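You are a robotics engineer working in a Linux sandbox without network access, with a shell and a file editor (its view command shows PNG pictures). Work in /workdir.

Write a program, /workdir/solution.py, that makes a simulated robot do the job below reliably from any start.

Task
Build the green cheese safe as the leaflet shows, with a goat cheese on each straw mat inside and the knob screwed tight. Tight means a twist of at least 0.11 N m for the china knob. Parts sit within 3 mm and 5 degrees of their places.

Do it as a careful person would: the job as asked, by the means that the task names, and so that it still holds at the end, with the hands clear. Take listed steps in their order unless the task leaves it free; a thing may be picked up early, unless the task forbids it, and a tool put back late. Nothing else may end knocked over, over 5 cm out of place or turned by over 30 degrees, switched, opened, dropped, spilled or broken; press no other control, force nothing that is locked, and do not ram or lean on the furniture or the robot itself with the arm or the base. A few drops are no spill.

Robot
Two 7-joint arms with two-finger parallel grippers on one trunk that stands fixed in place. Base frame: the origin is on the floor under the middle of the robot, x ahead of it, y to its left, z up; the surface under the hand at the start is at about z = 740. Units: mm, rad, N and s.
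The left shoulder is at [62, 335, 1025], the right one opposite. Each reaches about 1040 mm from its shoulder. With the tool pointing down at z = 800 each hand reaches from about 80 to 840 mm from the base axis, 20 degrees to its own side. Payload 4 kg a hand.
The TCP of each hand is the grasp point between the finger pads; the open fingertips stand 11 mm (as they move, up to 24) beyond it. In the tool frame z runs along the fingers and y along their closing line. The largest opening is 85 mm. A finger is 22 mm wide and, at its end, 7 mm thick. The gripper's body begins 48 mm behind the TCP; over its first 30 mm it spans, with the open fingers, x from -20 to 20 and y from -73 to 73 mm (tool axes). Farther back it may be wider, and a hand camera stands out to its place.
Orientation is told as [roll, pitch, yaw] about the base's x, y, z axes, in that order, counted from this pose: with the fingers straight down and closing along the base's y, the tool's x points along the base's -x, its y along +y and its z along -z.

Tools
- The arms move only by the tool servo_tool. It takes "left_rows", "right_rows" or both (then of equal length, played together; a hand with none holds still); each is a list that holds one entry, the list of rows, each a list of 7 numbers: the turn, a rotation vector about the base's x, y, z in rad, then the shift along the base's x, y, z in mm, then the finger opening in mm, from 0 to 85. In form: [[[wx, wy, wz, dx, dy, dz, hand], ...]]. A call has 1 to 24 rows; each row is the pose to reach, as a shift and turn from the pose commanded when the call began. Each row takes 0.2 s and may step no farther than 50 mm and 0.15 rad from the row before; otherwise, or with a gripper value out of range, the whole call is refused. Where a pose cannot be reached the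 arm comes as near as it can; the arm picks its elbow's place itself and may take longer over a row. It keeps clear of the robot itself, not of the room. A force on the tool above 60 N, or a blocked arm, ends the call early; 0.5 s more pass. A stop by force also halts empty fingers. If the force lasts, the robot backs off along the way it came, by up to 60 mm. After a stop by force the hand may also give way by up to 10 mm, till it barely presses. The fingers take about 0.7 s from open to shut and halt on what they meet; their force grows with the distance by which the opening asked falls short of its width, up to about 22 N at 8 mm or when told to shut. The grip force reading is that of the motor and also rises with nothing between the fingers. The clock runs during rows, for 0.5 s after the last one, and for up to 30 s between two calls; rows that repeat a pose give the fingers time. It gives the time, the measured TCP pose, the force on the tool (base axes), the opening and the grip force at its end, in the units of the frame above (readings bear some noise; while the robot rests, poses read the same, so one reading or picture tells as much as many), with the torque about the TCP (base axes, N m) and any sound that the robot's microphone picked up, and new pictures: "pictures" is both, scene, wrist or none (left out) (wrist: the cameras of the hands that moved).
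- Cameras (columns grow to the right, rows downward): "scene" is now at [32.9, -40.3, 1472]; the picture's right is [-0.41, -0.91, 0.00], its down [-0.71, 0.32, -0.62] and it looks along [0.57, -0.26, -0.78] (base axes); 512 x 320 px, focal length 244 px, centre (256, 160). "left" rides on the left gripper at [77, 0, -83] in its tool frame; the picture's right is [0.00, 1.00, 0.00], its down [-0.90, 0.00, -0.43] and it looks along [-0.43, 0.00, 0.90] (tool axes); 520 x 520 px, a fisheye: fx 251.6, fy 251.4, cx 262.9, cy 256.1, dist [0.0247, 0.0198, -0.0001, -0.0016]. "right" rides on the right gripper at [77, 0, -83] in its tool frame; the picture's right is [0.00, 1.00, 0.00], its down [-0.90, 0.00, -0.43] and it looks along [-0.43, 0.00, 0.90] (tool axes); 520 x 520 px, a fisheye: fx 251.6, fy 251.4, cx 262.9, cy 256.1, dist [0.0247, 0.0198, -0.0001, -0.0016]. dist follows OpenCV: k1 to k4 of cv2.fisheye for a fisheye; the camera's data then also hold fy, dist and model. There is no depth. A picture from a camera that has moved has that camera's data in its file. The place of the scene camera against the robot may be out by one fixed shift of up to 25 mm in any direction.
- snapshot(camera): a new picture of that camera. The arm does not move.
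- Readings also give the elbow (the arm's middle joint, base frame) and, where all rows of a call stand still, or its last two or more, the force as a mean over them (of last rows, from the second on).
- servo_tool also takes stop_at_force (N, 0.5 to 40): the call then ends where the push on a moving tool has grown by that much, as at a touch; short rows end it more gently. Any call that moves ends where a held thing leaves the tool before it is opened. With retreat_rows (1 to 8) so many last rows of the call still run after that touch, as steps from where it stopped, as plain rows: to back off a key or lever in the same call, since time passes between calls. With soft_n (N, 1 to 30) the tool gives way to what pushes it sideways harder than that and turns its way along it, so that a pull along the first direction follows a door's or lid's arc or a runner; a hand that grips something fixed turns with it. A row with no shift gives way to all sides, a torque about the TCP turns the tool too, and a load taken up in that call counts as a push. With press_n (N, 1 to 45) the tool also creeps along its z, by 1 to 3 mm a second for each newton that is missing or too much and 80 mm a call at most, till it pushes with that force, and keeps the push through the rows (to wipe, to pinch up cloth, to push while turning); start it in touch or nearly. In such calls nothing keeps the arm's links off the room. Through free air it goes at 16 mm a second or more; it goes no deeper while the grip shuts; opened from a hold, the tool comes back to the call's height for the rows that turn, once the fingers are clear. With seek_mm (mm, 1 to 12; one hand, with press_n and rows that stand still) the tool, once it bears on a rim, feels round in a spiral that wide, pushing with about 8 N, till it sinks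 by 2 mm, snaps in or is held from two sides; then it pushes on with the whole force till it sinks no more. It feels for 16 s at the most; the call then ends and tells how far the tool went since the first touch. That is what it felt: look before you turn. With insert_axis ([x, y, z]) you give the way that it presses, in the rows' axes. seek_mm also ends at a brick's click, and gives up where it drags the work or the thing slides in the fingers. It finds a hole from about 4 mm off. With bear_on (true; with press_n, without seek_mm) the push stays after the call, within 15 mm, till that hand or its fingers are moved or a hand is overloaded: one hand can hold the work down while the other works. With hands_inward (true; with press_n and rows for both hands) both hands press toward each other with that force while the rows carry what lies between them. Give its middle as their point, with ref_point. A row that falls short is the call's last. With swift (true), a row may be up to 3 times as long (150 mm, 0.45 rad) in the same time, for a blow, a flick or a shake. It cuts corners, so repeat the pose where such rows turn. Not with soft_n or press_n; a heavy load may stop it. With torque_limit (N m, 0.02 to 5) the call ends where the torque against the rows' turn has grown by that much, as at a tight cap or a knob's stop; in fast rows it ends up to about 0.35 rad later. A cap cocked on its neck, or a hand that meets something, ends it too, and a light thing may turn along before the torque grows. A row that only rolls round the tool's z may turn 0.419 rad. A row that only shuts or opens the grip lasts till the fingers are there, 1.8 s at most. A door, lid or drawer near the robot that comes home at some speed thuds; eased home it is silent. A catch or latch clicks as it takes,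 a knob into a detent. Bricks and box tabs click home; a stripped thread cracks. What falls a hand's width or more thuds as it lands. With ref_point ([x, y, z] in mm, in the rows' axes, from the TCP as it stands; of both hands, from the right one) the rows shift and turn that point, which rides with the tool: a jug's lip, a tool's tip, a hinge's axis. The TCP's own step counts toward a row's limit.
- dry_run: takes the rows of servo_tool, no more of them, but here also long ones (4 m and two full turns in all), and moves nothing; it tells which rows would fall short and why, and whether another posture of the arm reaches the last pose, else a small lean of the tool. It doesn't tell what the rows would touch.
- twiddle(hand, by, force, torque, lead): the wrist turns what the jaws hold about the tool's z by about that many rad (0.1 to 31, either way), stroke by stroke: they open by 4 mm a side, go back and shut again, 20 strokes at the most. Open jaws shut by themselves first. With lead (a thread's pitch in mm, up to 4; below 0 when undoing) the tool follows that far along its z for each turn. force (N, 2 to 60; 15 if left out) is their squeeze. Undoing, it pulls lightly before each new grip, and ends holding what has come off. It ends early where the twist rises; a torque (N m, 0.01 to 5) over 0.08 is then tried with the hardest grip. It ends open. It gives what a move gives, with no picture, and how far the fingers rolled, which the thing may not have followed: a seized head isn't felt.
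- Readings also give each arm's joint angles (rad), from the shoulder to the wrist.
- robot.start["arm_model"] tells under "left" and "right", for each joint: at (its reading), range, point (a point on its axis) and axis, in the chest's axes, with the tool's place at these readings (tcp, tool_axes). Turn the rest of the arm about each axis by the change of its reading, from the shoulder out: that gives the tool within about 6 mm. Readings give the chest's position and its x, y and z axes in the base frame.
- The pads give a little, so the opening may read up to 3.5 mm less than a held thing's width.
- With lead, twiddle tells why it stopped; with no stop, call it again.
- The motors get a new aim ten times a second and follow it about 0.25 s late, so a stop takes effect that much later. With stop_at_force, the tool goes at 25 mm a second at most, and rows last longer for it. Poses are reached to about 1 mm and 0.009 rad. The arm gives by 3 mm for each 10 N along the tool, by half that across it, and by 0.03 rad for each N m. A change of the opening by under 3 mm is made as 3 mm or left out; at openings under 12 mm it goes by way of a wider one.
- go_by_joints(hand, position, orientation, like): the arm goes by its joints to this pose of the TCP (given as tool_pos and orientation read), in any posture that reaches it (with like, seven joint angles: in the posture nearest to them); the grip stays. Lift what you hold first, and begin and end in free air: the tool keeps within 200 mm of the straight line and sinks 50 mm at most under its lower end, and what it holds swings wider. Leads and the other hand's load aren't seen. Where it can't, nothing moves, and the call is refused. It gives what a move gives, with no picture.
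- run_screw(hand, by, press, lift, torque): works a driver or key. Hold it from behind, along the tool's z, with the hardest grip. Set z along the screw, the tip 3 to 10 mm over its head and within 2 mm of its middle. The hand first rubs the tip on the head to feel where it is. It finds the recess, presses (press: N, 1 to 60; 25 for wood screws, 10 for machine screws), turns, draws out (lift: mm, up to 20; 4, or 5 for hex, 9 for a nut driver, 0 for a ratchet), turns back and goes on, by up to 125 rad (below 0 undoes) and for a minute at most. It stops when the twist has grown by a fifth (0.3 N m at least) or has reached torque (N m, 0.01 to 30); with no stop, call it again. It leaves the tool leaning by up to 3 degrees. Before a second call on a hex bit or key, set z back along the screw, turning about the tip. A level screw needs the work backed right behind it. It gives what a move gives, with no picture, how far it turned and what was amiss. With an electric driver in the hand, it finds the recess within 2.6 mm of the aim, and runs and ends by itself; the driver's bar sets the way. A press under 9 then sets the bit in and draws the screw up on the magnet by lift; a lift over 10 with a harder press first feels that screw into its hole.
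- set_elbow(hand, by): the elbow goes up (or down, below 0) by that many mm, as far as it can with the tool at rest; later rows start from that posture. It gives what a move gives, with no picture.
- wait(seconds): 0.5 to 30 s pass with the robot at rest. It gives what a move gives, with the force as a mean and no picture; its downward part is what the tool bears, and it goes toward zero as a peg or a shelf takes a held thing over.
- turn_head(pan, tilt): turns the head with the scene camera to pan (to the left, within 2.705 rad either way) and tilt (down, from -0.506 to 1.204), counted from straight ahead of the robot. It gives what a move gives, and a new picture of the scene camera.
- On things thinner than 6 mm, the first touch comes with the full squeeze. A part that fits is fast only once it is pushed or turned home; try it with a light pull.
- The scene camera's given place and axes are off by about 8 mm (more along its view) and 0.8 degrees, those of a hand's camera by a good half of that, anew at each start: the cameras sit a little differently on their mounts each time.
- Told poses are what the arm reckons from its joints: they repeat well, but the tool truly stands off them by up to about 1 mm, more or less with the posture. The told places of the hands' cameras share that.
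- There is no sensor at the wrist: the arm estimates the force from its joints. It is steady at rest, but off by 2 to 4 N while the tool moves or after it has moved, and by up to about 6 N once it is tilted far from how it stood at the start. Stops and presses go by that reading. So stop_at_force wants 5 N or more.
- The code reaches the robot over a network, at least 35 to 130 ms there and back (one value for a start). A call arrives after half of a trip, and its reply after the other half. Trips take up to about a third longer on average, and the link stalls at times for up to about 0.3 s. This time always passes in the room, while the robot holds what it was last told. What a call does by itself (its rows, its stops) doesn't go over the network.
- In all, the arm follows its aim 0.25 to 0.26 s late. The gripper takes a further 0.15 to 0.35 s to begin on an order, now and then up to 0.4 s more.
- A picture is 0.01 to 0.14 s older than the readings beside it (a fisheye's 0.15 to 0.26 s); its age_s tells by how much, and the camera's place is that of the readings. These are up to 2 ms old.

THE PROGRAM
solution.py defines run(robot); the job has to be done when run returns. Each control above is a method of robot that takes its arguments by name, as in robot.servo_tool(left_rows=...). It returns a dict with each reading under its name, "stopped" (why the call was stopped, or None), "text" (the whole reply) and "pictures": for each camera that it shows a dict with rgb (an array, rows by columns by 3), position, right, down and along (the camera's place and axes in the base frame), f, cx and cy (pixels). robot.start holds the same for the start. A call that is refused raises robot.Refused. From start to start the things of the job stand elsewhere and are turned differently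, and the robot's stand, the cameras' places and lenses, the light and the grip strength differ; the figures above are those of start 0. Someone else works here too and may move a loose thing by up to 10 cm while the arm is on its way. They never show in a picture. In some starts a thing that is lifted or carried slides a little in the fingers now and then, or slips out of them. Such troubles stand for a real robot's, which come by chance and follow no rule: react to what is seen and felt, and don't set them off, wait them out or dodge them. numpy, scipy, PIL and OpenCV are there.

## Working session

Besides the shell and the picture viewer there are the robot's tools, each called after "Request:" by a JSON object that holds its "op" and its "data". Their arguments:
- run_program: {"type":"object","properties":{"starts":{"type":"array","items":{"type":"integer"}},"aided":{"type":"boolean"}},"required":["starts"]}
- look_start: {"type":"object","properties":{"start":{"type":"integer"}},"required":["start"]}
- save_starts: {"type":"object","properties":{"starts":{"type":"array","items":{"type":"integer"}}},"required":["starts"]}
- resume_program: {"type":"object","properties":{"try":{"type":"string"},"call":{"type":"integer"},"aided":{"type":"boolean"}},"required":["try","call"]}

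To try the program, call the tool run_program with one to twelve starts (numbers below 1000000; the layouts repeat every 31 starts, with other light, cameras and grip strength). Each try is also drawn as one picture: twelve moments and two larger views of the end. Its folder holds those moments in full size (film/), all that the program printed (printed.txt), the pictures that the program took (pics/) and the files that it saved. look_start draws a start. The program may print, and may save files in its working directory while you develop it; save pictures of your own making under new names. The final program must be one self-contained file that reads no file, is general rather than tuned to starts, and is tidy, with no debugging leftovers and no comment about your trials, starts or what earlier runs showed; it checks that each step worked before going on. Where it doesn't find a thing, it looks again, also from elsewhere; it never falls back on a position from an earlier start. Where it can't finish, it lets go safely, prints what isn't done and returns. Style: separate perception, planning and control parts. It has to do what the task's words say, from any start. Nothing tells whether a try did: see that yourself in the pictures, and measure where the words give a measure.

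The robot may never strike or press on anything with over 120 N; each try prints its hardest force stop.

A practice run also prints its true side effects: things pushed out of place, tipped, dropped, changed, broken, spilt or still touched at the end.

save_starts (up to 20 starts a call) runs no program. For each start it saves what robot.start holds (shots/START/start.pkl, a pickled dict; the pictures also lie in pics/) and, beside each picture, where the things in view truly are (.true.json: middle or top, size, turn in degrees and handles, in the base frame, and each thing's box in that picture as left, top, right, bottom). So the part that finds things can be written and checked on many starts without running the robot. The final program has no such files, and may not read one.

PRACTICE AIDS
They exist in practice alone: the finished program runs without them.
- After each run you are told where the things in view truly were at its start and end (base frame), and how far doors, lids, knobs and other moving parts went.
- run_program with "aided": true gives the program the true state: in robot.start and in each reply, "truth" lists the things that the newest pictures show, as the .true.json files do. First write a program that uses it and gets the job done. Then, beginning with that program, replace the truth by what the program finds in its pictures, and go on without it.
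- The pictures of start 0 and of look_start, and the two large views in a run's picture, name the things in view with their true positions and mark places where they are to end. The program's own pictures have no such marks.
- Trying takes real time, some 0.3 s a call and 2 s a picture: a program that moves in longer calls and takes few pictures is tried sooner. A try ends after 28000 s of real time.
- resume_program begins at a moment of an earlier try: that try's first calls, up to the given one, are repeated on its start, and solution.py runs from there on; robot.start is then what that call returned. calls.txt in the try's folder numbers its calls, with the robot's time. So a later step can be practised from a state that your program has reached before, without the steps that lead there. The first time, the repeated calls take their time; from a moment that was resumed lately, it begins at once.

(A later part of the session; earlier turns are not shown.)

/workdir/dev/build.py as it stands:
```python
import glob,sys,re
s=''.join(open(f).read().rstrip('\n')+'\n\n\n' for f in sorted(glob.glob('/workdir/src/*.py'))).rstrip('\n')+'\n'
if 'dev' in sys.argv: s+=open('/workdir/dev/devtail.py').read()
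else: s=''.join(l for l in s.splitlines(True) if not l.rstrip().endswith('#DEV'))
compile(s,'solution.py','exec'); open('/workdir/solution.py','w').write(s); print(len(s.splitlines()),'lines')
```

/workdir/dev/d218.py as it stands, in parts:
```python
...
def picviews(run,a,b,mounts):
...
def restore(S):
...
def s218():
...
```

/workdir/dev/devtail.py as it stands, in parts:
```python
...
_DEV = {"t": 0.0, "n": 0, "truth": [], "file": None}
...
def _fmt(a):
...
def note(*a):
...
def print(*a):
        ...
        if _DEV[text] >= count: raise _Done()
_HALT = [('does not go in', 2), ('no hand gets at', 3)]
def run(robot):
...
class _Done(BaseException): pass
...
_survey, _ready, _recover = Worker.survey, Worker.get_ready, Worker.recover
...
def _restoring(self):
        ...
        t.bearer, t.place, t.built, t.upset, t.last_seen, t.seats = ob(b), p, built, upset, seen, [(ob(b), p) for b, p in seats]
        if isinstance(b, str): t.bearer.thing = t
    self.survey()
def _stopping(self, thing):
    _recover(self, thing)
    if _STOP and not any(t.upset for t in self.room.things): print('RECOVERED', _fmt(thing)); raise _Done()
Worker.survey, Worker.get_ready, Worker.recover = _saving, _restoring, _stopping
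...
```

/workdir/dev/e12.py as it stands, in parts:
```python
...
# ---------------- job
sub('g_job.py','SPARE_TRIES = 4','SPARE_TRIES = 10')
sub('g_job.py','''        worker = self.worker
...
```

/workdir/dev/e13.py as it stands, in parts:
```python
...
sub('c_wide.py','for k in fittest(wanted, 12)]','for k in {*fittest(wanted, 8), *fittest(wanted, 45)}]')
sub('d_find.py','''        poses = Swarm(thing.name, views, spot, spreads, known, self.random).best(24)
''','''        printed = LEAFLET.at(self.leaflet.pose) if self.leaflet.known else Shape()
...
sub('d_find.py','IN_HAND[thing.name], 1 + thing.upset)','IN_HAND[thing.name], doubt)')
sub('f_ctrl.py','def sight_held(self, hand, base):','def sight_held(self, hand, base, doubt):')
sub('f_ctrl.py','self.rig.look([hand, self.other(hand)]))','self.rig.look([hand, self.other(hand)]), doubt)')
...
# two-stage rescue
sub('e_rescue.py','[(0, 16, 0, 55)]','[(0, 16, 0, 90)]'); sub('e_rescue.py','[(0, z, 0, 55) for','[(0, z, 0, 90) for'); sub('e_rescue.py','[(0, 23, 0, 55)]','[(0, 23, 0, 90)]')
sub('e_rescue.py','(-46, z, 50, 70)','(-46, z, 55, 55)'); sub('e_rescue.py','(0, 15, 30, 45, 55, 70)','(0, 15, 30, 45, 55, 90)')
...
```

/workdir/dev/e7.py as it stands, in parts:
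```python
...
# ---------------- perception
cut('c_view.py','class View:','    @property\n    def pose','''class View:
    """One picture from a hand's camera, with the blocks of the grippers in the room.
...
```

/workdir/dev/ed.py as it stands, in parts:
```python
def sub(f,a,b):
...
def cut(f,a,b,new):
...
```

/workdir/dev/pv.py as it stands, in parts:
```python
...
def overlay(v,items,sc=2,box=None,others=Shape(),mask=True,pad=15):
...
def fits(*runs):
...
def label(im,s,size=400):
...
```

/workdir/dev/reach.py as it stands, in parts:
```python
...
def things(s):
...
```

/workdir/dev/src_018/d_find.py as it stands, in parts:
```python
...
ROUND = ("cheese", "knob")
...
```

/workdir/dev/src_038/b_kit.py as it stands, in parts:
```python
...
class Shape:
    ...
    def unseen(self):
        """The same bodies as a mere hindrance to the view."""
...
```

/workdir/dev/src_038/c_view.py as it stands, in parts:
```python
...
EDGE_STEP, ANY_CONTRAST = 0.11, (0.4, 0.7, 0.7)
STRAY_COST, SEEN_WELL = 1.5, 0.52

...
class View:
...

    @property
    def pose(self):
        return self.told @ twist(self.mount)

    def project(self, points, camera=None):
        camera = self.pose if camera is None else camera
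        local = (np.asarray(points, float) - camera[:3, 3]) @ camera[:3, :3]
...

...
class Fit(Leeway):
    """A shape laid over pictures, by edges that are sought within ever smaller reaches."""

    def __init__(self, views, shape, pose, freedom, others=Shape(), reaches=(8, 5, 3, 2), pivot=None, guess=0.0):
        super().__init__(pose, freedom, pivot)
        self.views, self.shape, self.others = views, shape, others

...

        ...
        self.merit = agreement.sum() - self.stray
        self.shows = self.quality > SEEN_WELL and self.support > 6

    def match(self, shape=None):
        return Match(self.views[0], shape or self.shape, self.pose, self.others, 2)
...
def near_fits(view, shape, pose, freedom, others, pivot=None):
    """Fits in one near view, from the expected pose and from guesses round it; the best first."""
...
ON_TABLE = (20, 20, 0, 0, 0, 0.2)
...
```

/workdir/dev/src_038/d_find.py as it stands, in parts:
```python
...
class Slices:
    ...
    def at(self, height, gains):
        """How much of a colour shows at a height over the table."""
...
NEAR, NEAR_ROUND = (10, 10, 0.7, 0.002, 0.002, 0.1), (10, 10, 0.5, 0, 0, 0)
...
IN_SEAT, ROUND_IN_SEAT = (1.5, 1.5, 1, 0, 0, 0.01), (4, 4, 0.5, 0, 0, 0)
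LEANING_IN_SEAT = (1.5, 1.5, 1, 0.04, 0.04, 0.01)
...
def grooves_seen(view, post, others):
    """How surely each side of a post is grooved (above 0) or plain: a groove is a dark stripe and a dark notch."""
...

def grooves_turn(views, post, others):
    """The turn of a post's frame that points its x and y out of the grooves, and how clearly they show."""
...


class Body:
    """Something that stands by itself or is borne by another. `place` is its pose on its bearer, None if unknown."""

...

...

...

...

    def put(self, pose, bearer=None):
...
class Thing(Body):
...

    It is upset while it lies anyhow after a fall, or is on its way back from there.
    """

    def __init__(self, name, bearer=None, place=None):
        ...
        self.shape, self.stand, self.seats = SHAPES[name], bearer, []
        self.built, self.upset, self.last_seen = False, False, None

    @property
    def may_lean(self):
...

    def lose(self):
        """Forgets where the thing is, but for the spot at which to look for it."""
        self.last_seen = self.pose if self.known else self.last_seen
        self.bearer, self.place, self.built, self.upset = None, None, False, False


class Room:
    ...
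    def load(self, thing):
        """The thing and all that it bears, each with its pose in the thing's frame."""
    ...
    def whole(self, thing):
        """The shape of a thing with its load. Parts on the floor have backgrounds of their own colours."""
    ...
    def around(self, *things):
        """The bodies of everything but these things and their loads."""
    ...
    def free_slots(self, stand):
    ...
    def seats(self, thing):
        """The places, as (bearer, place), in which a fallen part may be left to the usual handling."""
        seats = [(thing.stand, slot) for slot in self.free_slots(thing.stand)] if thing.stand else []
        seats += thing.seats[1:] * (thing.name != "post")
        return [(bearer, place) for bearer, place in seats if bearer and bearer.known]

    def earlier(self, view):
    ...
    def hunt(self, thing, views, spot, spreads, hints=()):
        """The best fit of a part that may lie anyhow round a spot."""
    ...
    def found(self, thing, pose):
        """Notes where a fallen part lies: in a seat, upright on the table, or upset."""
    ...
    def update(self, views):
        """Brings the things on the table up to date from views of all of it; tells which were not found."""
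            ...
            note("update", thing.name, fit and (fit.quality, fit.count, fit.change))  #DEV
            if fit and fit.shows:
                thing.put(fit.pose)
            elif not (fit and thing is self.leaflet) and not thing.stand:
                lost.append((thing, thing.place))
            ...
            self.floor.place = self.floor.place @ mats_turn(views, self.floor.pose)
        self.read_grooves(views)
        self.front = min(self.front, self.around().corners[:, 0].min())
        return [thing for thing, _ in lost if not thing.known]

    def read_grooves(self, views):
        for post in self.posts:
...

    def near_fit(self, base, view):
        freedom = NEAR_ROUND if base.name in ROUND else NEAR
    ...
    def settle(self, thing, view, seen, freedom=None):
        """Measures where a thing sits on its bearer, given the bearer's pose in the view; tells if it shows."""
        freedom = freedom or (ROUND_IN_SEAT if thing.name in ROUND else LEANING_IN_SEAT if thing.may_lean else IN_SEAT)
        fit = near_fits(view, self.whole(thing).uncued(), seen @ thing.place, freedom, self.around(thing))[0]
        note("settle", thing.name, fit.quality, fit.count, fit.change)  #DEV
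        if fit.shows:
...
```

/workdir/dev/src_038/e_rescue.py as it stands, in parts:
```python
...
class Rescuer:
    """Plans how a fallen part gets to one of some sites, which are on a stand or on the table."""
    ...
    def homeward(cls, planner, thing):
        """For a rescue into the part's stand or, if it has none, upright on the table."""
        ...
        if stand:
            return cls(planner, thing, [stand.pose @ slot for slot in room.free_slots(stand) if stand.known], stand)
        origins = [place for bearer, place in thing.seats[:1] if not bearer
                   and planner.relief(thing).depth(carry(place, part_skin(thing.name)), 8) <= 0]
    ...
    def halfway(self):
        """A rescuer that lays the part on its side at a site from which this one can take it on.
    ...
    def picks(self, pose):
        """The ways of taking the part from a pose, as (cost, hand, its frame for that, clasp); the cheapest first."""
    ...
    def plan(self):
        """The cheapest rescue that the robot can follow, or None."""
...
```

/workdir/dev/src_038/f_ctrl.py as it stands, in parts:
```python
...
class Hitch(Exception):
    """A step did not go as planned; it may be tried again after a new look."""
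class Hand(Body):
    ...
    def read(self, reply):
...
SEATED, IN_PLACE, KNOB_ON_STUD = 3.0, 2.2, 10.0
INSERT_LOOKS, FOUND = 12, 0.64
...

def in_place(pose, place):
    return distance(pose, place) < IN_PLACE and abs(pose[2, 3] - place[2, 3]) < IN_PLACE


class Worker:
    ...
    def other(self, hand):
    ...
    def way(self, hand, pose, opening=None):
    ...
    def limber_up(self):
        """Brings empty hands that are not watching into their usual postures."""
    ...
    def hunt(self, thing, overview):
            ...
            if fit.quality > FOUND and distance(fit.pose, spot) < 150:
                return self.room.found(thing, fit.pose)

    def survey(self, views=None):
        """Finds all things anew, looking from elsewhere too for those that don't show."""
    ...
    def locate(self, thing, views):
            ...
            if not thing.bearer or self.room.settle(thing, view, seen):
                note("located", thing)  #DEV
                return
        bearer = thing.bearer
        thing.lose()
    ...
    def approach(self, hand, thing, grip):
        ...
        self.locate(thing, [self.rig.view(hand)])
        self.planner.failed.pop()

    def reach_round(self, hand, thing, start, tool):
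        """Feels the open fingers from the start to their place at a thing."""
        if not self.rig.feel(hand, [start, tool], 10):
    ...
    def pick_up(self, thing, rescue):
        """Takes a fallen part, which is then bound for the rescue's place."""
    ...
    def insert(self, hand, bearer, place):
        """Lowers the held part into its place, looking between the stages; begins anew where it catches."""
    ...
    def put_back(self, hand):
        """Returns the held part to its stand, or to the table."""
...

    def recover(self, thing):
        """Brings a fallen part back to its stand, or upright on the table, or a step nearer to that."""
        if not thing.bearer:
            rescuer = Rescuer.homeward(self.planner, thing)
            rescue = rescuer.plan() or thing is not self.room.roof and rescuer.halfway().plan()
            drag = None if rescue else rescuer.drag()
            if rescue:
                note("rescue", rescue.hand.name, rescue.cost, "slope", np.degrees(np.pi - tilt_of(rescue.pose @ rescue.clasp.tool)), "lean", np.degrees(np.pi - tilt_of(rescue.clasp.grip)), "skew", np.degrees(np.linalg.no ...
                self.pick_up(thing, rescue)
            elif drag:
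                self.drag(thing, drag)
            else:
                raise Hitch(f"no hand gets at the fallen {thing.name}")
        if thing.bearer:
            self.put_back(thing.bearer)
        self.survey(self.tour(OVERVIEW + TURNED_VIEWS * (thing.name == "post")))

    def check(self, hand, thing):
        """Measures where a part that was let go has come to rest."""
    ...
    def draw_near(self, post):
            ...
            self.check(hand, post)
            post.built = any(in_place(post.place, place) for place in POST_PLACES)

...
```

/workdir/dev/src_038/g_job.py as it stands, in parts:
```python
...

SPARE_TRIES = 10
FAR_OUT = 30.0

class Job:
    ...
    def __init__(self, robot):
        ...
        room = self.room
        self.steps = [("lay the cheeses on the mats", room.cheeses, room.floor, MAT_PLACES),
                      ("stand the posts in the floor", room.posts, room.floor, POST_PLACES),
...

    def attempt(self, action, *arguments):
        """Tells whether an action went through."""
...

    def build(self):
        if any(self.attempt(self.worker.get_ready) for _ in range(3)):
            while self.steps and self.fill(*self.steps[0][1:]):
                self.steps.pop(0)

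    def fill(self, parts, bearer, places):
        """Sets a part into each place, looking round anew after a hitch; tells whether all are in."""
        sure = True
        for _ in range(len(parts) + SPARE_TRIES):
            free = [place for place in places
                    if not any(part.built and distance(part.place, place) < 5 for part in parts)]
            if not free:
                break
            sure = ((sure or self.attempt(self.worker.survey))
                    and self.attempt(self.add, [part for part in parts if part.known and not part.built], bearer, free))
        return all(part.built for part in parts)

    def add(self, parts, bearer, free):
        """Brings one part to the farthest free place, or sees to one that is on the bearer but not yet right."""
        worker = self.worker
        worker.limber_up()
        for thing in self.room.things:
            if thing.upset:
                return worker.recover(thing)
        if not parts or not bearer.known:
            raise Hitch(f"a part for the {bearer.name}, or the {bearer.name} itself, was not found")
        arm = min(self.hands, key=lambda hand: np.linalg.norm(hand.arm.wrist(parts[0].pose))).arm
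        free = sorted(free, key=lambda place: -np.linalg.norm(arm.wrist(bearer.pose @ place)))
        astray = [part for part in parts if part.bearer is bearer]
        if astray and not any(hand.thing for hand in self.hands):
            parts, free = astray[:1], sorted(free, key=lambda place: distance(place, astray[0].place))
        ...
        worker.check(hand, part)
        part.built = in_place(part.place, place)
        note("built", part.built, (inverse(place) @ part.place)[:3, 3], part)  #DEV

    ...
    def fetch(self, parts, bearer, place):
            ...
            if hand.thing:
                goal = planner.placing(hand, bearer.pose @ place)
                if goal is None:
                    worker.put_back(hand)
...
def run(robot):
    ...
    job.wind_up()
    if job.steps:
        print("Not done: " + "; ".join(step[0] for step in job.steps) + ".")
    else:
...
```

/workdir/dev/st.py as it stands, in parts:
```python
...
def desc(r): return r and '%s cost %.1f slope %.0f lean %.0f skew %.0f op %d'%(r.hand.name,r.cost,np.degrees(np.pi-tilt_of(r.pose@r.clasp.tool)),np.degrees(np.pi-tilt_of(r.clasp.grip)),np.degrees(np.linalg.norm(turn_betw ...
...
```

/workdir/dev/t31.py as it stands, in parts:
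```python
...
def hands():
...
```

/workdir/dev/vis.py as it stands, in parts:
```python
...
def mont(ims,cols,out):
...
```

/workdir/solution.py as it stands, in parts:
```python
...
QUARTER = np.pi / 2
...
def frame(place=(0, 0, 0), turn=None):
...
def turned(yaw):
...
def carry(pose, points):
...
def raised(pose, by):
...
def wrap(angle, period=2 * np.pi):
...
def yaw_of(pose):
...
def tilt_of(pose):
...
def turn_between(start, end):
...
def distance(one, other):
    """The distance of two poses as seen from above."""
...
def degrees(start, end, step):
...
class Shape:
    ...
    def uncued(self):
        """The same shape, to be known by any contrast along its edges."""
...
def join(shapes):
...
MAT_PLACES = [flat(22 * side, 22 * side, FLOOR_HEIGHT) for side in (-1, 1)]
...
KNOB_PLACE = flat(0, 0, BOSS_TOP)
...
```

```bash
cd /workdir; cat > /tmp/e.py <<'EOF'
import sys; sys.path.insert(0,'/workdir/dev')
from ed import *
# grooves
cut('d_find.py','def grooves_turn(','class Body:','')
sub('d_find.py','''    It is upset while it lies anyhow after a fall, or is on its way back from there.
''','''    It is upset while it lies anyhow after a fall, or is on its way back from there.
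    `grooved` sums up what was seen of grooves on the four sides of a post.
''')
sub('d_find.py','''        self.built, self.upset, self.last_seen = False, False, None

''','''        self.built, self.upset, self.last_seen, self.grooved = False, False, None, np.zeros(4)

''')
sub('d_find.py','''        self.bearer, self.place, self.built, self.upset = None, None, False, False
''','''        self.bearer, self.place, self.built, self.upset, self.grooved = None, None, False, False, np.zeros(4)
''')
cut('d_find.py','    def read_grooves(','    def near_fit(','''    def drop_displaced(self, views):
        """Gives up for lost the parts that no longer show in their seats."""
        for thing in [thing for thing in self.things if isinstance(thing.bearer, Thing) and thing.known]:
            fit = Fit(views, thing.shape.uncued(), thing.pose, thing.play, self.around(thing), (3, 2, 2))
            note("seated", thing.name, fit.quality, fit.count)  #DEV
            if fit.count > 80 and fit.quality < DISPLACED:
                thing.lose()

    def read_grooves(self, thing, views):
        """Turns the frame of a standing post so that its x and y point out of the grooves."""
        if thing.name == "post" and thing.known and isinstance(thing.bearer, Thing):
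            thing.grooved += sum(grooves_seen(view, thing.pose, self.around(thing)) for view in views)
            side = np.argmax([thing.grooved @ np.roll((1, 1, -1, -1), side) for side in range(4)])
            thing.place, thing.grooved = thing.place @ turned(side * QUARTER), np.roll(thing.grooved, -side)
            note("grooves", side, thing.grooved, thing)  #DEV

''')
sub('d_find.py','''        self.read_grooves(views)
''','''        if any(thing.last_seen is not None for thing in self.things):
            self.drop_displaced(views)
        for post in self.posts:
            self.read_grooves(post, views)
''')
sub('d_find.py','''    def lose(self):''','''    @property
    def play(self):
        """How far it may be off in its seat."""
        return ROUND_IN_SEAT if self.name in ROUND else LEANING_IN_SEAT if self.may_lean else IN_SEAT

    def lose(self):''')
sub('d_find.py','''        freedom = freedom or (ROUND_IN_SEAT if thing.name in ROUND else LEANING_IN_SEAT if thing.may_lean else IN_SEAT)
        fit = near_fits(view, self.whole(thing).uncued(), seen @ thing.place, freedom, self.around(thing))[0]
''','''        shape, others = self.whole(thing).uncued(), self.around(thing)
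        fit = near_fits(view, shape, seen @ thing.place, freedom or thing.play, others)[0]
''')
sub('c_view.py','STRAY_COST, SEEN_WELL = 1.5, 0.52','STRAY_COST, SEEN_WELL, DISPLACED = 1.5, 0.52, 0.42')
sub('d_find.py','''        seats += thing.seats[1:] * (thing.name != "post")
        return [(bearer, place) for bearer, place in seats if bearer and bearer.known]
''','''        return [(bearer, place) for bearer, place in seats + thing.seats[1:] if bearer and bearer.known]

    def fallen(self):
        """The parts that are upset; first those on which nothing lies."""
        return sorted((thing for thing in self.things if thing.upset), key=lambda thing: Relief(
            self.around(thing)).depth(carry(thing.pose, part_skin(thing.name)), -4))

    def blocked(self, thing, pose):
        """Whether another part has fallen across the place where this one would stand."""
        fallen = join(other.shape.at(other.pose) for other in self.things if other.upset and other is not thing)
        return Relief(fallen).depth(carry(pose, part_skin(thing.name)), 2) > 0
''')
sub('e_rescue.py','''            return cls(planner, thing, [stand.pose @ slot for slot in room.free_slots(stand) if stand.known], stand)
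''','''            sites = [stand.pose @ slot for slot in room.free_slots(stand) if stand.known]
            return cls(planner, thing, [site for site in sites if not room.blocked(thing, site)], stand)
''')
# control
sub('f_ctrl.py','''def in_place(pose, place):
    return distance(pose, place) < IN_PLACE and abs(pose[2, 3] - place[2, 3]) < IN_PLACE
''','''def in_place(part, place):
    askew = wrap(yaw_of(part.place) - yaw_of(place), HOLDS[part.name].period)
    return max(distance(part.place, place), abs(part.place[2, 3] - place[2, 3])) < IN_PLACE and abs(askew) < 0.15
''')
sub('f_ctrl.py','any(in_place(post.place, place)','any(in_place(post, place)')
sub('f_ctrl.py','''                return self.room.found(thing, fit.pose)
''','''                self.room.found(thing, fit.pose)
                return self.room.read_grooves(thing, views + overview)
''')
sub('f_ctrl.py','''                note("located", thing)  #DEV
                return
''','''                note("located", thing)  #DEV
                return self.room.read_grooves(thing, views)
''')
sub('f_ctrl.py','''        self.planner.failed.pop()
''','''        self.planner.failed.pop()
        if np.linalg.norm(turn_between(tool, thing.pose @ grip)) > QUARTER / 2:
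            raise Hitch(f"the {thing.name} faces another way than it seemed to")
''')
cut('f_ctrl.py','    def recover(','    def check(','''    def recover(self, thing):
        """Brings a fallen part back to its stand, or upright on the table, or a step nearer; tells if there is a way."""
        if not thing.bearer:
            rescuer = Rescuer.homeward(self.planner, thing)
            rescue = rescuer.plan() or thing is not self.room.roof and rescuer.halfway().plan()
            if not rescue:
                drag = rescuer.drag()
                note("no rescue", thing, bool(drag))  #DEV
                if drag:
                    self.drag(thing, drag)
                return bool(drag)
            note("rescue", rescue.hand.name, rescue.cost, "slope", np.degrees(np.pi - tilt_of(rescue.pose @ rescue.clasp.tool)), "lean", np.degrees(np.pi - tilt_of(rescue.clasp.grip)), "skew", np.degrees(np.linalg.norm(turn_between(rescue.clasp.grip, rescue.clasp.tool))), rescue.clasp.grip[:3, 3], rescue.clasp.opening)  #DEV
            self.pick_up(thing, rescue)
        self.put_back(thing.bearer)
        return True

'''.replace('''Brings a fallen part back to its stand, or upright on the table, or a step nearer; tells if there is a way.''','''Brings a fallen part to its stand, or upright on the table, or a step nearer; tells if there is a way.'''))
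# job
sub('g_job.py','''SPARE_TRIES = 10
''','''Step = namedtuple("Step", "text parts bearer places")
FRUITLESS_TRIES = 12
''')
cut('g_job.py','        self.steps = [','    def attempt(','''        self.steps = [Step("lay the cheeses on the mats", room.cheeses, room.floor, MAT_PLACES),
                      Step("stand the posts in the floor", room.posts, room.floor, POST_PLACES),
                      Step("slide the panels between the posts", room.panels, room.floor, PANEL_PLACES),
                      Step("set the roof on the posts", [room.roof], room.floor, [ROOF_PLACE]),
                      Step("screw the knob tight", [room.knob], room.roof, [KNOB_PLACE])]

    @property
    def undone(self):
        return [step for step in self.steps if not all(part.built for part in step.parts)]

''')
cut('g_job.py','    def build(','        arm = min(','''    def build(self):
        """Works on the first step that is not done, looking round anew after each hitch or fall."""
        ready = any(self.attempt(self.worker.get_ready) for _ in range(3))
        sure, most, fruitless = True, 0, 0
        while ready and self.undone and fruitless < FRUITLESS_TRIES:
            if sure or self.attempt(self.worker.survey):
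                in_order = not self.room.fallen()
                sure = self.attempt(self.advance, self.undone[0]) and in_order
            built = sum(thing.built for thing in self.room.things)
            most, fruitless = max(most, built), 0 if built > most else fruitless + 1

    def advance(self, step):
        """Sees to a fallen part, if a hand gets at one; else goes on with the step, which may make room."""
        room, bearer = self.room, step.bearer
        self.worker.limber_up()
        held = [hand.thing for hand in self.hands if hand.thing]
        if any(self.worker.recover(thing) for thing in held or room.fallen() if thing.upset):
            return
        parts = [part for part in step.parts if part.known and not part.built and not part.upset]
        free = [place for place in step.places if parts and bearer.known
                and not any(part.built and distance(part.place, place) < 5 for part in step.parts)
                and not room.blocked(parts[0], bearer.pose @ place)]
        if not free:
            raise Hitch(f"a {step.parts[0].name} or its place is not found, or no hand gets at it")
        self.add(parts, bearer, free)

    def add(self, parts, bearer, free):
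        """Brings one part to the farthest free place, or sees to one that is on the bearer but not yet right."""
        worker = self.worker
''')
sub('g_job.py','''        part.built = in_place(part.place, place)
        note(''','''        part.built = in_place(part, place)
        note(''')
sub('g_job.py','            part.built = in_place(part.place, place)','            part.built = in_place(part, place)')
sub('g_job.py','''goal = planner.placing(hand, bearer.pose @ place)
''','''goal = planner.placing(hand, bearer.pose @ place) if hand.thing in parts else None
''')
sub('g_job.py','''    if job.steps:
        print("Not done: " + "; ".join(step[0] for step in job.steps) + ".")''','''    if job.undone:
        print("Not done: " + "; ".join(step.text for step in job.undone) + ".")''')
EOF
python3 /tmp/e.py && python3 dev/build.py && awk 'length>120' solution.py; grep -n "in_place\|grooves_turn\|TURNED_VIEWS" src/*.py | cut -c1-150
python3 - <<'EOF'
s=open('/workdir/dev/devtail.py').read()
s=s.replace('''    _recover(self, thing)
    if _STOP and not any(t.upset for t in self.room.things): print('RECOVERED', _fmt(thing)); raise _Done()''','''    r = _recover(self, thing)
    if _STOP and not any(t.upset for t in self.room.things): print('RECOVERED', _fmt(thing)); raise _Done()
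    return r''')
s=s.replace('''        if isinstance(b, str): t.bearer.thing = t
    self.survey()''','''        if isinstance(b, str): t.bearer.thing = t
        if t.known: t.grooved = np.array([5., 5., -5., -5.])
    self.survey()''')
open('/workdir/dev/devtail.py','w').write(s)
EOF
cat > dev/t53.py <<'EOF'
from d218 import *
S,k=s218(); R=restore(S); th=R.things[k]; run='038_start218'; M=S['mounts']
R.first_views=picviews(run,4,9,M); over=picviews(run,60,63,M); near=picviews(run,67,81,M)
R.update(over); print([(t.name,t.known) for t in R.things if not t.known])
for th in [t for t in R.things if t.place is None]:
    t=time.time(); h=R.hunt(th,over,th.last_seen,(70,160)); spot=frame(carry(h.pose,th.shape.middle)) if h.quality>FOUND else th.last_seen
    f=R.hunt(th,near,spot,(40,90),[h.pose]); R.found(th,f.pose); print('hint %.2f'%h.quality,carry(h.pose,th.shape.middle),'q %.2f'%f.quality,carry(f.pose,th.shape.middle),np.degrees(tilt_of(th.pose)),th.upset,time.time()-t)
P=Planner(R,hands(),lambda *a:True)
for x in R.fallen():
    Sx=Rescuer.homeward(P,x); r=Sx.plan(); print(np.degrees(tilt_of(x.pose)),len(Sx.picks(x.pose)),len(Sx.places),desc(r),r and r.place[:3,3])
EOF
cd dev; python3 t53.py
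```

```text
2312 lines
src/f_ctrl.py:142:TURNED_VIEWS = [(520, 200, 960, 1.6, 0), (490, 170, 960, 2.9, 0)]
src/f_ctrl.py:151:def in_place(part, place):
src/f_ctrl.py:274:            views = self.tour(stations + TURNED_VIEWS)
src/f_ctrl.py:514:            post.built = any(in_place(post, place) for place in POST_PLACES)
src/g_job.py:90:        part.built = in_place(part, place)
src/g_job.py:110:            part.built = in_place(part, place)
[('holder', False), ('post', False), ('post', False), ('post', False), ('post', False)]
Traceback (most recent call last):
  File "/workdir/dev/t53.py", line 6, in <module>
    t=time.time(); h=R.hunt(th,over,th.last_seen,(70,160)); spot=frame(carry(h.pose,th.shape.middle)) if h.quality>FOUND else th.last_seen
                     ~~~~~~^^^^^^^^^^^^^^^^^^^^^^^^^^^^^^^
  File "/workdir/src/d_find.py", line 301, in hunt
    maps = [EdgeMap(view, self.earlier(view), spot, known, printed) for view in views]
            ~~~~~~~^^^^^^^^^^^^^^^^^^^^^^^^^^^^^^^^^^^^^^^^^^^^^^^^
  File "/workdir/src/c_wide.py", line 10, in __init__
    self.eye, self.corner = np.float32(view.pose[:3, 3]), np.float32(spot[:2, 3] - self.CELL * self.SIZE / 2)
                                                                     ~~~~^^^^^^^
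TypeError: 'NoneType' object is not subscriptable
```

```bash
cd /workdir/dev; cat > t54.py <<'EOF'
from d218 import *
S,k=s218(); R=restore(S); run='038_start218'; M=S['mounts']
for a,b in((52,55),(60,63),(82,85)):
    over=picviews(run,a,b,M); H=R.holder
    f=R.fit(H,over); print('whole %.2f %d'%(f.quality,f.count),f.change)
    f=R.fit(H,over,freedom=NEAR,reaches=(4,3,2)); print('whole near %.2f %d'%(f.quality,f.count),f.change)
    for part,place in R.load(H):
        g=Fit(over,part.shape.at(place),H.pose,ON_TABLE,R.around(H)+join(p.shape.at(p.pose).unseen() for p,_ in R.load(H) if p is not part)); print('  ',part.name,'%.2f %d'%(g.quality,g.count),g.change)
mont([label(overlay(v,[(R.whole(H),H.pose)],3,'a',mask=False),'',400) for v in over],3,'/workdir/v/a.png')
EOF
python3 t54.py
```

```text
whole 0.45 842 [0.13 0.08 0.  ]
whole near 0.45 842 [ 0.28 -0.07 -0.51 -0.    0.    0.  ]
   holder 0.48 292 [ 9.16 -0.08  0.  ]
   post 0.69 154 [ 1.8  -0.06 -0.01]
   post 0.25 173 [ 3.06 -5.37 -0.05]
   post 0.81 211 [1.06 0.23 0.01]
whole 0.45 845 [-0.29 -0.26 -0.  ]
whole near 0.45 845 [-0.19 -0.39 -0.33 -0.    0.   -0.  ]
   holder 0.46 294 [ 8.92 -0.18 -0.  ]
   post 0.70 163 [ 3.68 -0.16 -0.04]
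   post 0.24 173 [ 0.11 -4.68  0.01]
   post 0.82 212 [ 0.52 -0.22  0.01]
whole 0.45 844 [-0.08 -0.18 -0.  ]
whole near 0.45 844 [-0.02 -0.3  -0.21 -0.    0.   -0.  ]
   holder 0.46 294 [ 9.   -0.13 -0.  ]
   post 0.70 163 [ 3.07 -0.05 -0.03]
   post 0.22 174 [ 0.91 -4.38 -0.01]
   post 0.81 212 [ 0.63 -0.13  0.01]
```

View /workdir/v/a.png

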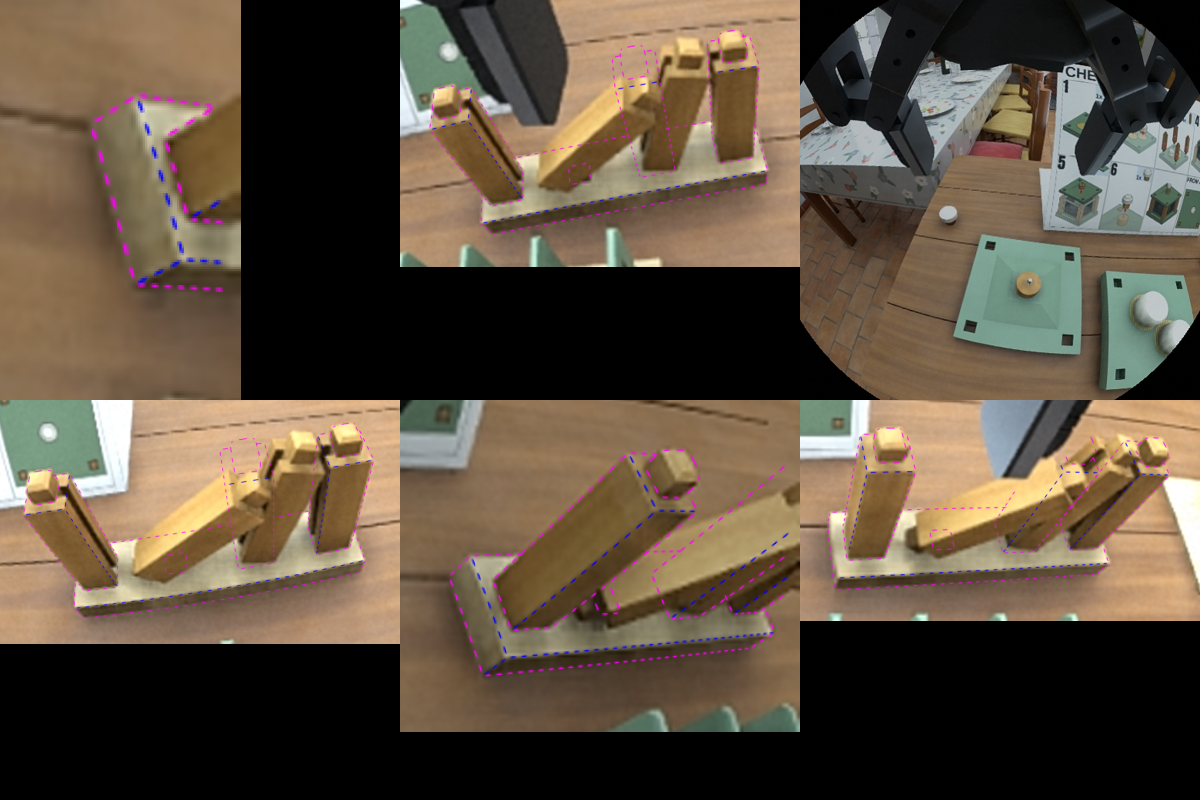

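```bash
cd /workdir; cat > /tmp/e.py <<'EOF'
import sys; sys.path.insert(0,'/workdir/dev')
from ed import *
sub('d_find.py','''            if fit and fit.shows:
                thing.put(fit.pose)
            elif''','''            if fit and (fit.shows or fit.peeps and distance(fit.pose, thing.pose) < 2.5):
                thing.put(fit.pose)
            elif''')
sub('c_view.py','''        self.shows = self.quality > SEEN_WELL and self.support > 6
''','''        self.shows = self.quality > SEEN_WELL and self.support > 6
        self.peeps = self.quality > SEEN_IN_PART and self.support > 100
''')
sub('c_view.py','STRAY_COST, SEEN_WELL, DISPLACED = 1.5, 0.52, 0.42','STRAY_COST, SEEN_WELL, SEEN_IN_PART, DISPLACED = 1.5, 0.52, 0.34, 0.42')
sub('c_view.py','''    """A shape laid over pictures, by edges that are sought within ever smaller reaches."""
''','''    """A shape laid over pictures, by edges that are sought within ever smaller reaches.

    It shows where most of its edges are borne out, and peeps where many are, as from behind something.
    """
''')
EOF
python3 /tmp/e.py; cd dev; python3 t53.py
```

```text
[('post', False), ('post', False)]
hint 0.84 [ 631.86 -251.55  807.16] q 0.80 [ 631.81 -250.58  806.01] 47.36269614510797 True 15.72932505607605
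hint 0.87 [ 641.1  -305.41  811.54] q 0.76 [ 640.67 -304.4   810.64] 16.35150200811503 True 16.84008550643921
47.36269614510797 62 4 right cost 7.4 slope 17 lean 30 skew 0 op 35 [ 0. 29. 20.]
16.35150200811503 4 0 None None
```

```bash
cd /workdir/dev; cat > t55.py <<'EOF'
from d218 import *
E=pickle.load(open('/workdir/runs/039_start215/fits.pk','rb')); M={}
for e in E:
    for h,m in zip(e['hands'],e['mounts']): M[h]=m
e=[e for e in E if e['kind']=='settle' and e['name']=='post' and e['after'][e['thing']][1]==3][3]; k=e['thing']; print(e['n'],k)
T=[(b,p,built,False,None,[]) for n,b,p,built in e['after']]; spot=raised(T[3][1]@T[k][1],22); T[k]=(None,None,False,False,spot,[(3,T[k][1])])
S=dict(n=79,takes=6,front=450.,mounts=M,aims={'left':14.,'right':38.},things=T); pickle.dump(S,open('/workdir/runs/039_start215/state79.pk','wb'))
R=restore(S); run='038_start215'; R.first_views=picviews(run,1,6,M); over=picviews(run,100,103,M); near=picviews(run,104,117,M); th=R.things[k]
R.update(over); f=R.hunt(th,near,spot,(40,90)); R.found(th,f.pose); print(f.quality,th.upset,np.degrees(yaw_of(th.pose)),[t.built for t in R.things])
R.read_grooves(th,near+over); print(np.degrees(yaw_of(th.pose)),th.grooved)
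EOF
python3 t55.py; python3 - <<'EOF'
s=open('/workdir/dev/devtail.py').read()
if '_UNTIL' not in s:
    s+='''_UNTIL = None
_advance = Job.advance
def _until(self, step):
    if step.parts[0].name == _UNTIL: print('REACHED', _UNTIL); raise _Done()
    return _advance(self, step)
Job.advance = _until
'''
    s=s.replace("('no hand gets at', 3)","('no hand gets at', 4)")
    open('/workdir/dev/devtail.py','w').write(s)
EOF
python3 resume.py 039_start218:38 039_start215:79; cat >> ../solution.py <<'EOF'
_UNTIL = 'panel'
_rg = Room.read_grooves
def _blind(self, thing, views):
    if _START != 215 or thing.bearer is self.floor or _DEV.get('cured'):
        before = thing.place; _rg(self, thing, views)
        if thing.known and np.linalg.norm(turn_between(before, thing.place)) > 1: _DEV['cured'] = True
Room.read_grooves = _blind
EOF
```

```text
77 11
0.7030957975824788 False -6.553813096303047 [False, False, False, False, False, np.True_, np.True_, False, np.True_, np.True_, np.True_, False, False, False, False, False]
-96.55381309630306 [ 9.45  4.06 -7.08 -9.56]
2466 lines
039_start218 call 38
039_start215 call 79
```

Request:
{"op": "resume_program", "data": {"try": "runs/038_start218", "call": 40, "aided": true}}

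```text
start 218: the program ran to its end; ended at 642 s after 213 calls; force stops 0; side effects: none; picture: runs/040_start218/film.png
truly, at the start (base frame, mm): cheese safe floor middle [527.0, 54.0, 754.0], turned 177.0 degrees; grooved post middle [635.0, -172.0, 810.0], turned -87.0 degrees; gauze panel middle [492.0, -141.0, 794.0], turned -1.0 degrees; grooved post middle [638.0, -230.0, 810.0], turned -87.0 degrees; gauze panel middle [491.0, -183.0, 794.0], turned -1.0 degrees; grooved post middle [641.0, -288.0, 810.0], turned 3.0 degrees; gauze panel middle [490.0, -225.0, 794.0], turned -1.0 degrees; grooved post middle [644.0, -346.0, 810.0], turned 3.0 degrees; gauze panel middle [489.0, -267.0, 794.0], turned -1.0 degrees; goat cheese middle [777.0, 342.0, 756.0], turned -175.0 degrees; goat cheese middle [595.0, 413.0, 756.0], turned 14.0 degrees; cheese safe roof middle [585.0, 264.0, 768.0], turned -92.0 degrees; china knob middle [703.0, 417.0, 757.0], turned -69.0 degrees; panel holder middle [490.0, -204.0, 752.0], turned -91.0 degrees; post holder middle [640.0, -259.0, 750.0], turned -87.0 degrees; cheese safe leaflet middle [811.0, 31.0, 873.0], turned -88.0 degrees
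truly, at the end (base frame, mm): cheese safe floor middle [527.0, 54.0, 754.0], turned 177.0 degrees; grooved post middle [463.0, 126.0, 818.0], turned -93.0 degrees; gauze panel middle [492.0, -141.0, 794.0], turned -1.0 degrees; grooved post middle [599.0, 118.0, 818.0], turned 177.0 degrees; gauze panel middle [491.0, -183.0, 794.0], turned -1.0 degrees; grooved post middle [455.0, -9.0, 818.0], turned -3.0 degrees; gauze panel middle [490.0, -225.0, 794.0], turned -1.0 degrees; grooved post middle [590.0, -17.0, 818.0], turned 86.0 degrees; gauze panel middle [489.0, -267.0, 794.0], turned -1.0 degrees; goat cheese middle [501.0, 35.0, 784.0], turned -178.0 degrees; goat cheese middle [549.0, 76.0, 784.0], turned 10.0 degrees; cheese safe roof middle [585.0, 264.0, 768.0], turned -92.0 degrees; china knob middle [703.0, 417.0, 757.0], turned -69.0 degrees; panel holder middle [490.0, -204.0, 752.0], turned -91.0 degrees; post holder middle [639.0, -258.0, 750.0], turned -87.0 degrees; cheese safe leaflet middle [811.0, 31.0, 873.0], turned -88.0 degrees
Hitch: the post slipped out of the hand
REACHED panel
time 641.9 calls 251 cpu 132
```

Request:
{"op": "resume_program", "data": {"try": "runs/038_start215", "call": 78, "aided": true}}

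```text
start 215: the program ran to its end; ended at 293 s after 54 calls; force stops 0; side effects: none; picture: runs/041_start215/film.png
truly, at the start (base frame, mm): cheese safe floor middle [571.0, -69.0, 754.0], turned 11.0 degrees; grooved post middle [743.0, -162.0, 810.0], turned -97.0 degrees; gauze panel middle [576.0, -224.0, 794.0], turned 11.0 degrees; grooved post middle [735.0, -220.0, 810.0], turned -97.0 degrees; gauze panel middle [584.0, -265.0, 794.0], turned 11.0 degrees; grooved post middle [728.0, -277.0, 810.0], turned -7.0 degrees; gauze panel middle [592.0, -306.0, 794.0], turned 11.0 degrees; grooved post middle [721.0, -335.0, 810.0], turned -7.0 degrees; gauze panel middle [600.0, -347.0, 794.0], turned 11.0 degrees; goat cheese middle [806.0, 226.0, 756.0], turned 99.0 degrees; goat cheese middle [724.0, 251.0, 756.0], turned -158.0 degrees; cheese safe roof middle [574.0, 218.0, 768.0], turned -82.0 degrees; china knob middle [739.0, 58.0, 757.0], turned 46.0 degrees; panel holder middle [588.0, -286.0, 752.0], turned -79.0 degrees; post holder middle [732.0, -248.0, 750.0], turned -97.0 degrees
truly, at the end (base frame, mm): cheese safe floor middle [571.0, -69.0, 754.0], turned 11.0 degrees; grooved post middle [517.0, -149.0, 818.0], turned 11.0 degrees; gauze panel middle [576.0, -224.0, 794.0], turned 11.0 degrees; grooved post middle [625.0, 11.0, 818.0], turned -169.0 degrees; gauze panel middle [584.0, -265.0, 794.0], turned 11.0 degrees; grooved post middle [492.0, -15.0, 818.0], turned -79.0 degrees; gauze panel middle [592.0, -306.0, 794.0], turned 11.0 degrees; grooved post middle [650.0, -123.0, 818.0], turned 101.0 degrees; gauze panel middle [600.0, -347.0, 794.0], turned 11.0 degrees; goat cheese middle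 [588.0, -44.0, 784.0], turned 141.0 degrees; goat cheese middle [554.0, -94.0, 784.0], turned -162.0 degrees; cheese safe roof middle [574.0, 218.0, 768.0], turned -82.0 degrees; china knob middle [739.0, 58.0, 757.0], turned 46.0 degrees; panel holder middle [588.0, -286.0, 752.0], turned -79.0 degrees; post holder middle [732.0, -248.0, 750.0], turned -97.0 degrees; cheese safe leaflet middle [884.0, -50.0, 873.0], turned -90.0 degrees
REACHED panel
time 293.1 calls 133 cpu 21
```

```bash
cd /workdir; for d in $(ls -d runs/04*); do echo == $d; grep -E "PRINT|found|rescue|dragged|picked|CAUGHT|CRASH|REFUSED|built|move|hunt|SOUND|grooves [123]" $d/notes.txt | cut -c1-190 | head -50; done
```

```text
== runs/040_start218
41 108s hunt post [[195 0.86 632.0 -251.0 807.0] [195 0.85 632.0 -251.0 807.0] [194 0.86 632.0 -251.0 807.0] [193 0.85 632.0 -251.0 807.0]]
56 148s hunt post [[308 0.80 632.0 -250.0 806.0] [308 0.80 632.0 -250.0 806.0] [307 0.80 632.0 -250.0 806.0] [284 0.82 632.0 -250.0 806.0]]
56 148s found True None 47.5 <post 632,-250,806 err -0.7,-0.1,-0.8 y91 t47>
56 148s hunt post [[113 0.76 644.0 -308.0 807.0] [93 0.60 643.0 -310.0 815.0] [90 0.63 646.0 -311.0 807.0] [86 0.54 644.0 -315.0 813.0]]
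71 195s hunt post [[150 0.30 669.0 -542.0 732.0] [142 0.38 668.0 -539.0 760.0] [140 0.32 508.0 -478.0 758.0] [136 0.36 650.0 -566.0 741.0]]
71 195s hunt post [[95 0.77 644.0 -308.0 807.0] [87 0.58 642.0 -312.0 816.0] [85 0.64 646.0 -315.0 821.0] [84 0.50 648.0 -316.0 814.0]]
86 249s hunt post [[183 0.39 668.0 -554.0 744.0] [176 0.38 668.0 -529.0 748.0] [165 0.36 648.0 -529.0 749.0] [153 0.30 517.0 -478.0 759.0]]
86 249s hunt post [[101 0.68 645.0 -311.0 808.0] [97 0.77 645.0 -309.0 804.0] [85 0.72 644.0 -310.0 814.0] [82 0.56 645.0 -315.0 817.0]]
101 293s hunt post [[134 0.47 645.0 -309.0 804.0] [117 0.41 641.0 -291.0 814.0] [115 0.32 776.0 -326.0 745.0] [104 0.36 809.0 -293.0 749.0]]
102 293s rescue right 2.78 slope 17.5 lean 30.0 skew 0.000 [0.000 7.09 94.3] 35.0
106 309s picked 26.0 6.80 [0.16 -0.34 25.9]
120 339s grooves 3 [1.40 0.000 -4.08 -4.05] <post 637,-231,810 err -0.8,-1.4,0.0 y-1 t0>
120 339s hunt post [[200 0.86 641.0 -305.0 813.0] [141 0.73 644.0 -307.0 807.0] [140 0.73 643.0 -305.0 809.0] [135 0.70 645.0 -307.0 807.0]]
134 378s hunt post [[308 0.82 641.0 -304.0 812.0] [307 0.81 641.0 -304.0 812.0] [307 0.81 641.0 -304.0 812.0] [303 0.81 641.0 -304.0 812.0]]
134 378s found True None 15.7 <post 641,-304,812 err -0.9,0.3,-0.2 y-90 t16>
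135 378s rescue right 2.93 slope 0.70 lean 15.0 skew 0.000 [-3.67 0.000 95.7] 35.0
139 394s picked 26.0 22.9 [-0.16 -0.40 25.2]
151 419s grooves 1 [0.000 2.33 -5.92 -2.42] <post 640,-288,810 err -0.3,-2.1,0.0 y0 t0>
153 423s move post right 6.57 7.00 [597.2 118.2 768.0]
167 453s built True [-0.31 0.026 -0.20] <post 598,118,818 err -0.8,-0.4,-0.2 y-1 t0>
168 453s move post right 2.11 0.000 [589.5 -18.1 768.0]
180 480s built True [0.076 -0.079 -0.23] <post 590,-18,818 err -0.3,-1.0,-0.2 y0 t0>
181 480s move post right 0.34 0.000 [462.2 126.0 768.0]
193 504s built True [0.33 0.34 -0.30] <post 463,126,818 err -0.2,-0.4,-0.3 y-0 t0>
194 504s move post right 0.38 0.000 [453.9 -9.80 768.0]
200 518s PRINT Hitch: the post slipped out of the hand
203 524s hunt post [[204 0.91 639.0 -274.0 812.0] [203 0.91 640.0 -274.0 812.0] [145 0.68 641.0 -272.0 816.0] [132 0.61 647.0 -271.0 810.0]]
218 569s hunt post [[309 0.77 639.0 -273.0 811.0] [308 0.76 639.0 -273.0 811.0] [160 0.54 582.0 -519.0 739.0] [160 0.32 649.0 -537.0 742.0]]
218 569s found True None 13.9 <post 639,-273,811 err -0.6,-0.3,-0.9 y1 t14>
219 569s rescue right 1.38 slope 1.26 lean 15.0 skew 0.000 [-0.000 -3.67 95.7] 35.0
223 586s picked 26.0 23.2 [-0.43 0.25 24.9]
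237 614s move post right 0.36 0.000 [453.3 -9.23 768.0]
251 642s built True [0.035 0.12 -0.47] <post 454,-10,818 err -0.6,-0.8,-0.5 y-0 t0>
251 642s PRINT REACHED panel
== runs/041_start215
82 177s hunt post [[187 0.93 742.0 -162.0 811.0] [59 0.30 644.0 48.0 778.0] [56 0.27 643.0 45.0 777.0] [50 0.29 733.0 -217.0 815.0]]
94 213s hunt post [[253 0.77 742.0 -163.0 810.0] [252 0.77 742.0 -163.0 810.0] [97 0.36 725.0 -440.0 746.0] [89 0.38 863.0 -391.0 737.0]]
94 213s found False holder 0.32 <post 742,-163,810 err 0.4,-1.4,0.0 y90 t0>
95 213s move post right 5.17 7.00 [516.6 -148.6 768.0]
110 252s grooves 3 [2.49 0.000 -4.20 -1.90] <post 517,-151,818 err 0.0,-1.6,0.0 y1 t0>
110 252s built False [-0.10 -0.46 0.027] <post 517,-151,818 err 0.0,-1.6,0.0 y1 t0>
114 259s move post left 1.85 0.000 [516.3 -149.0 768.0]
125 280s CAUGHT post 1
133 293s built True [0.28 0.19 -0.30] <post 518,-148,818 err 0.6,1.3,-0.3 y-0 t0>
133 293s PRINT REACHED panel
```

```bash
cd /workdir; cat > /tmp/e.py <<'EOF'
import sys; sys.path.insert(0,'/workdir/dev')
from ed import *
cut('d_find.py','        for thing in [thing for thing in self.things if isinstance(thing.bearer, Thing)','    def read_grooves(','''        for thing in self.things:
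            if thing.seated:
                fit = Fit(views, thing.shape.uncued(), thing.pose, thing.play, self.around(thing), (3, 2, 2))
                note("seated", thing.name, fit.quality, fit.count)  #DEV
                if fit.count > 80 and fit.quality < DISPLACED:
                    thing.lose()

''')
sub('d_find.py','if thing.name == "post" and thing.known and isinstance(thing.bearer, Thing):','if thing.name == "post" and thing.seated:')
sub('d_find.py','''    @property
    def may_lean(self):''','''    @property
    def seated(self):
        return isinstance(self.bearer, Thing) and self.known

    @property
    def may_lean(self):''')
EOF
python3 /tmp/e.py; (cd dev; python3 t53.py 2>&1 | head -1) ; python3 dev/build.py; awk 'length>120' solution.py; grep -c "note(\|DEV" solution.py; cp solution.py dev/sol_042.py; cp -r src dev/src_042
```

```text
[('post', False), ('post', False)]
2321 lines
0
```

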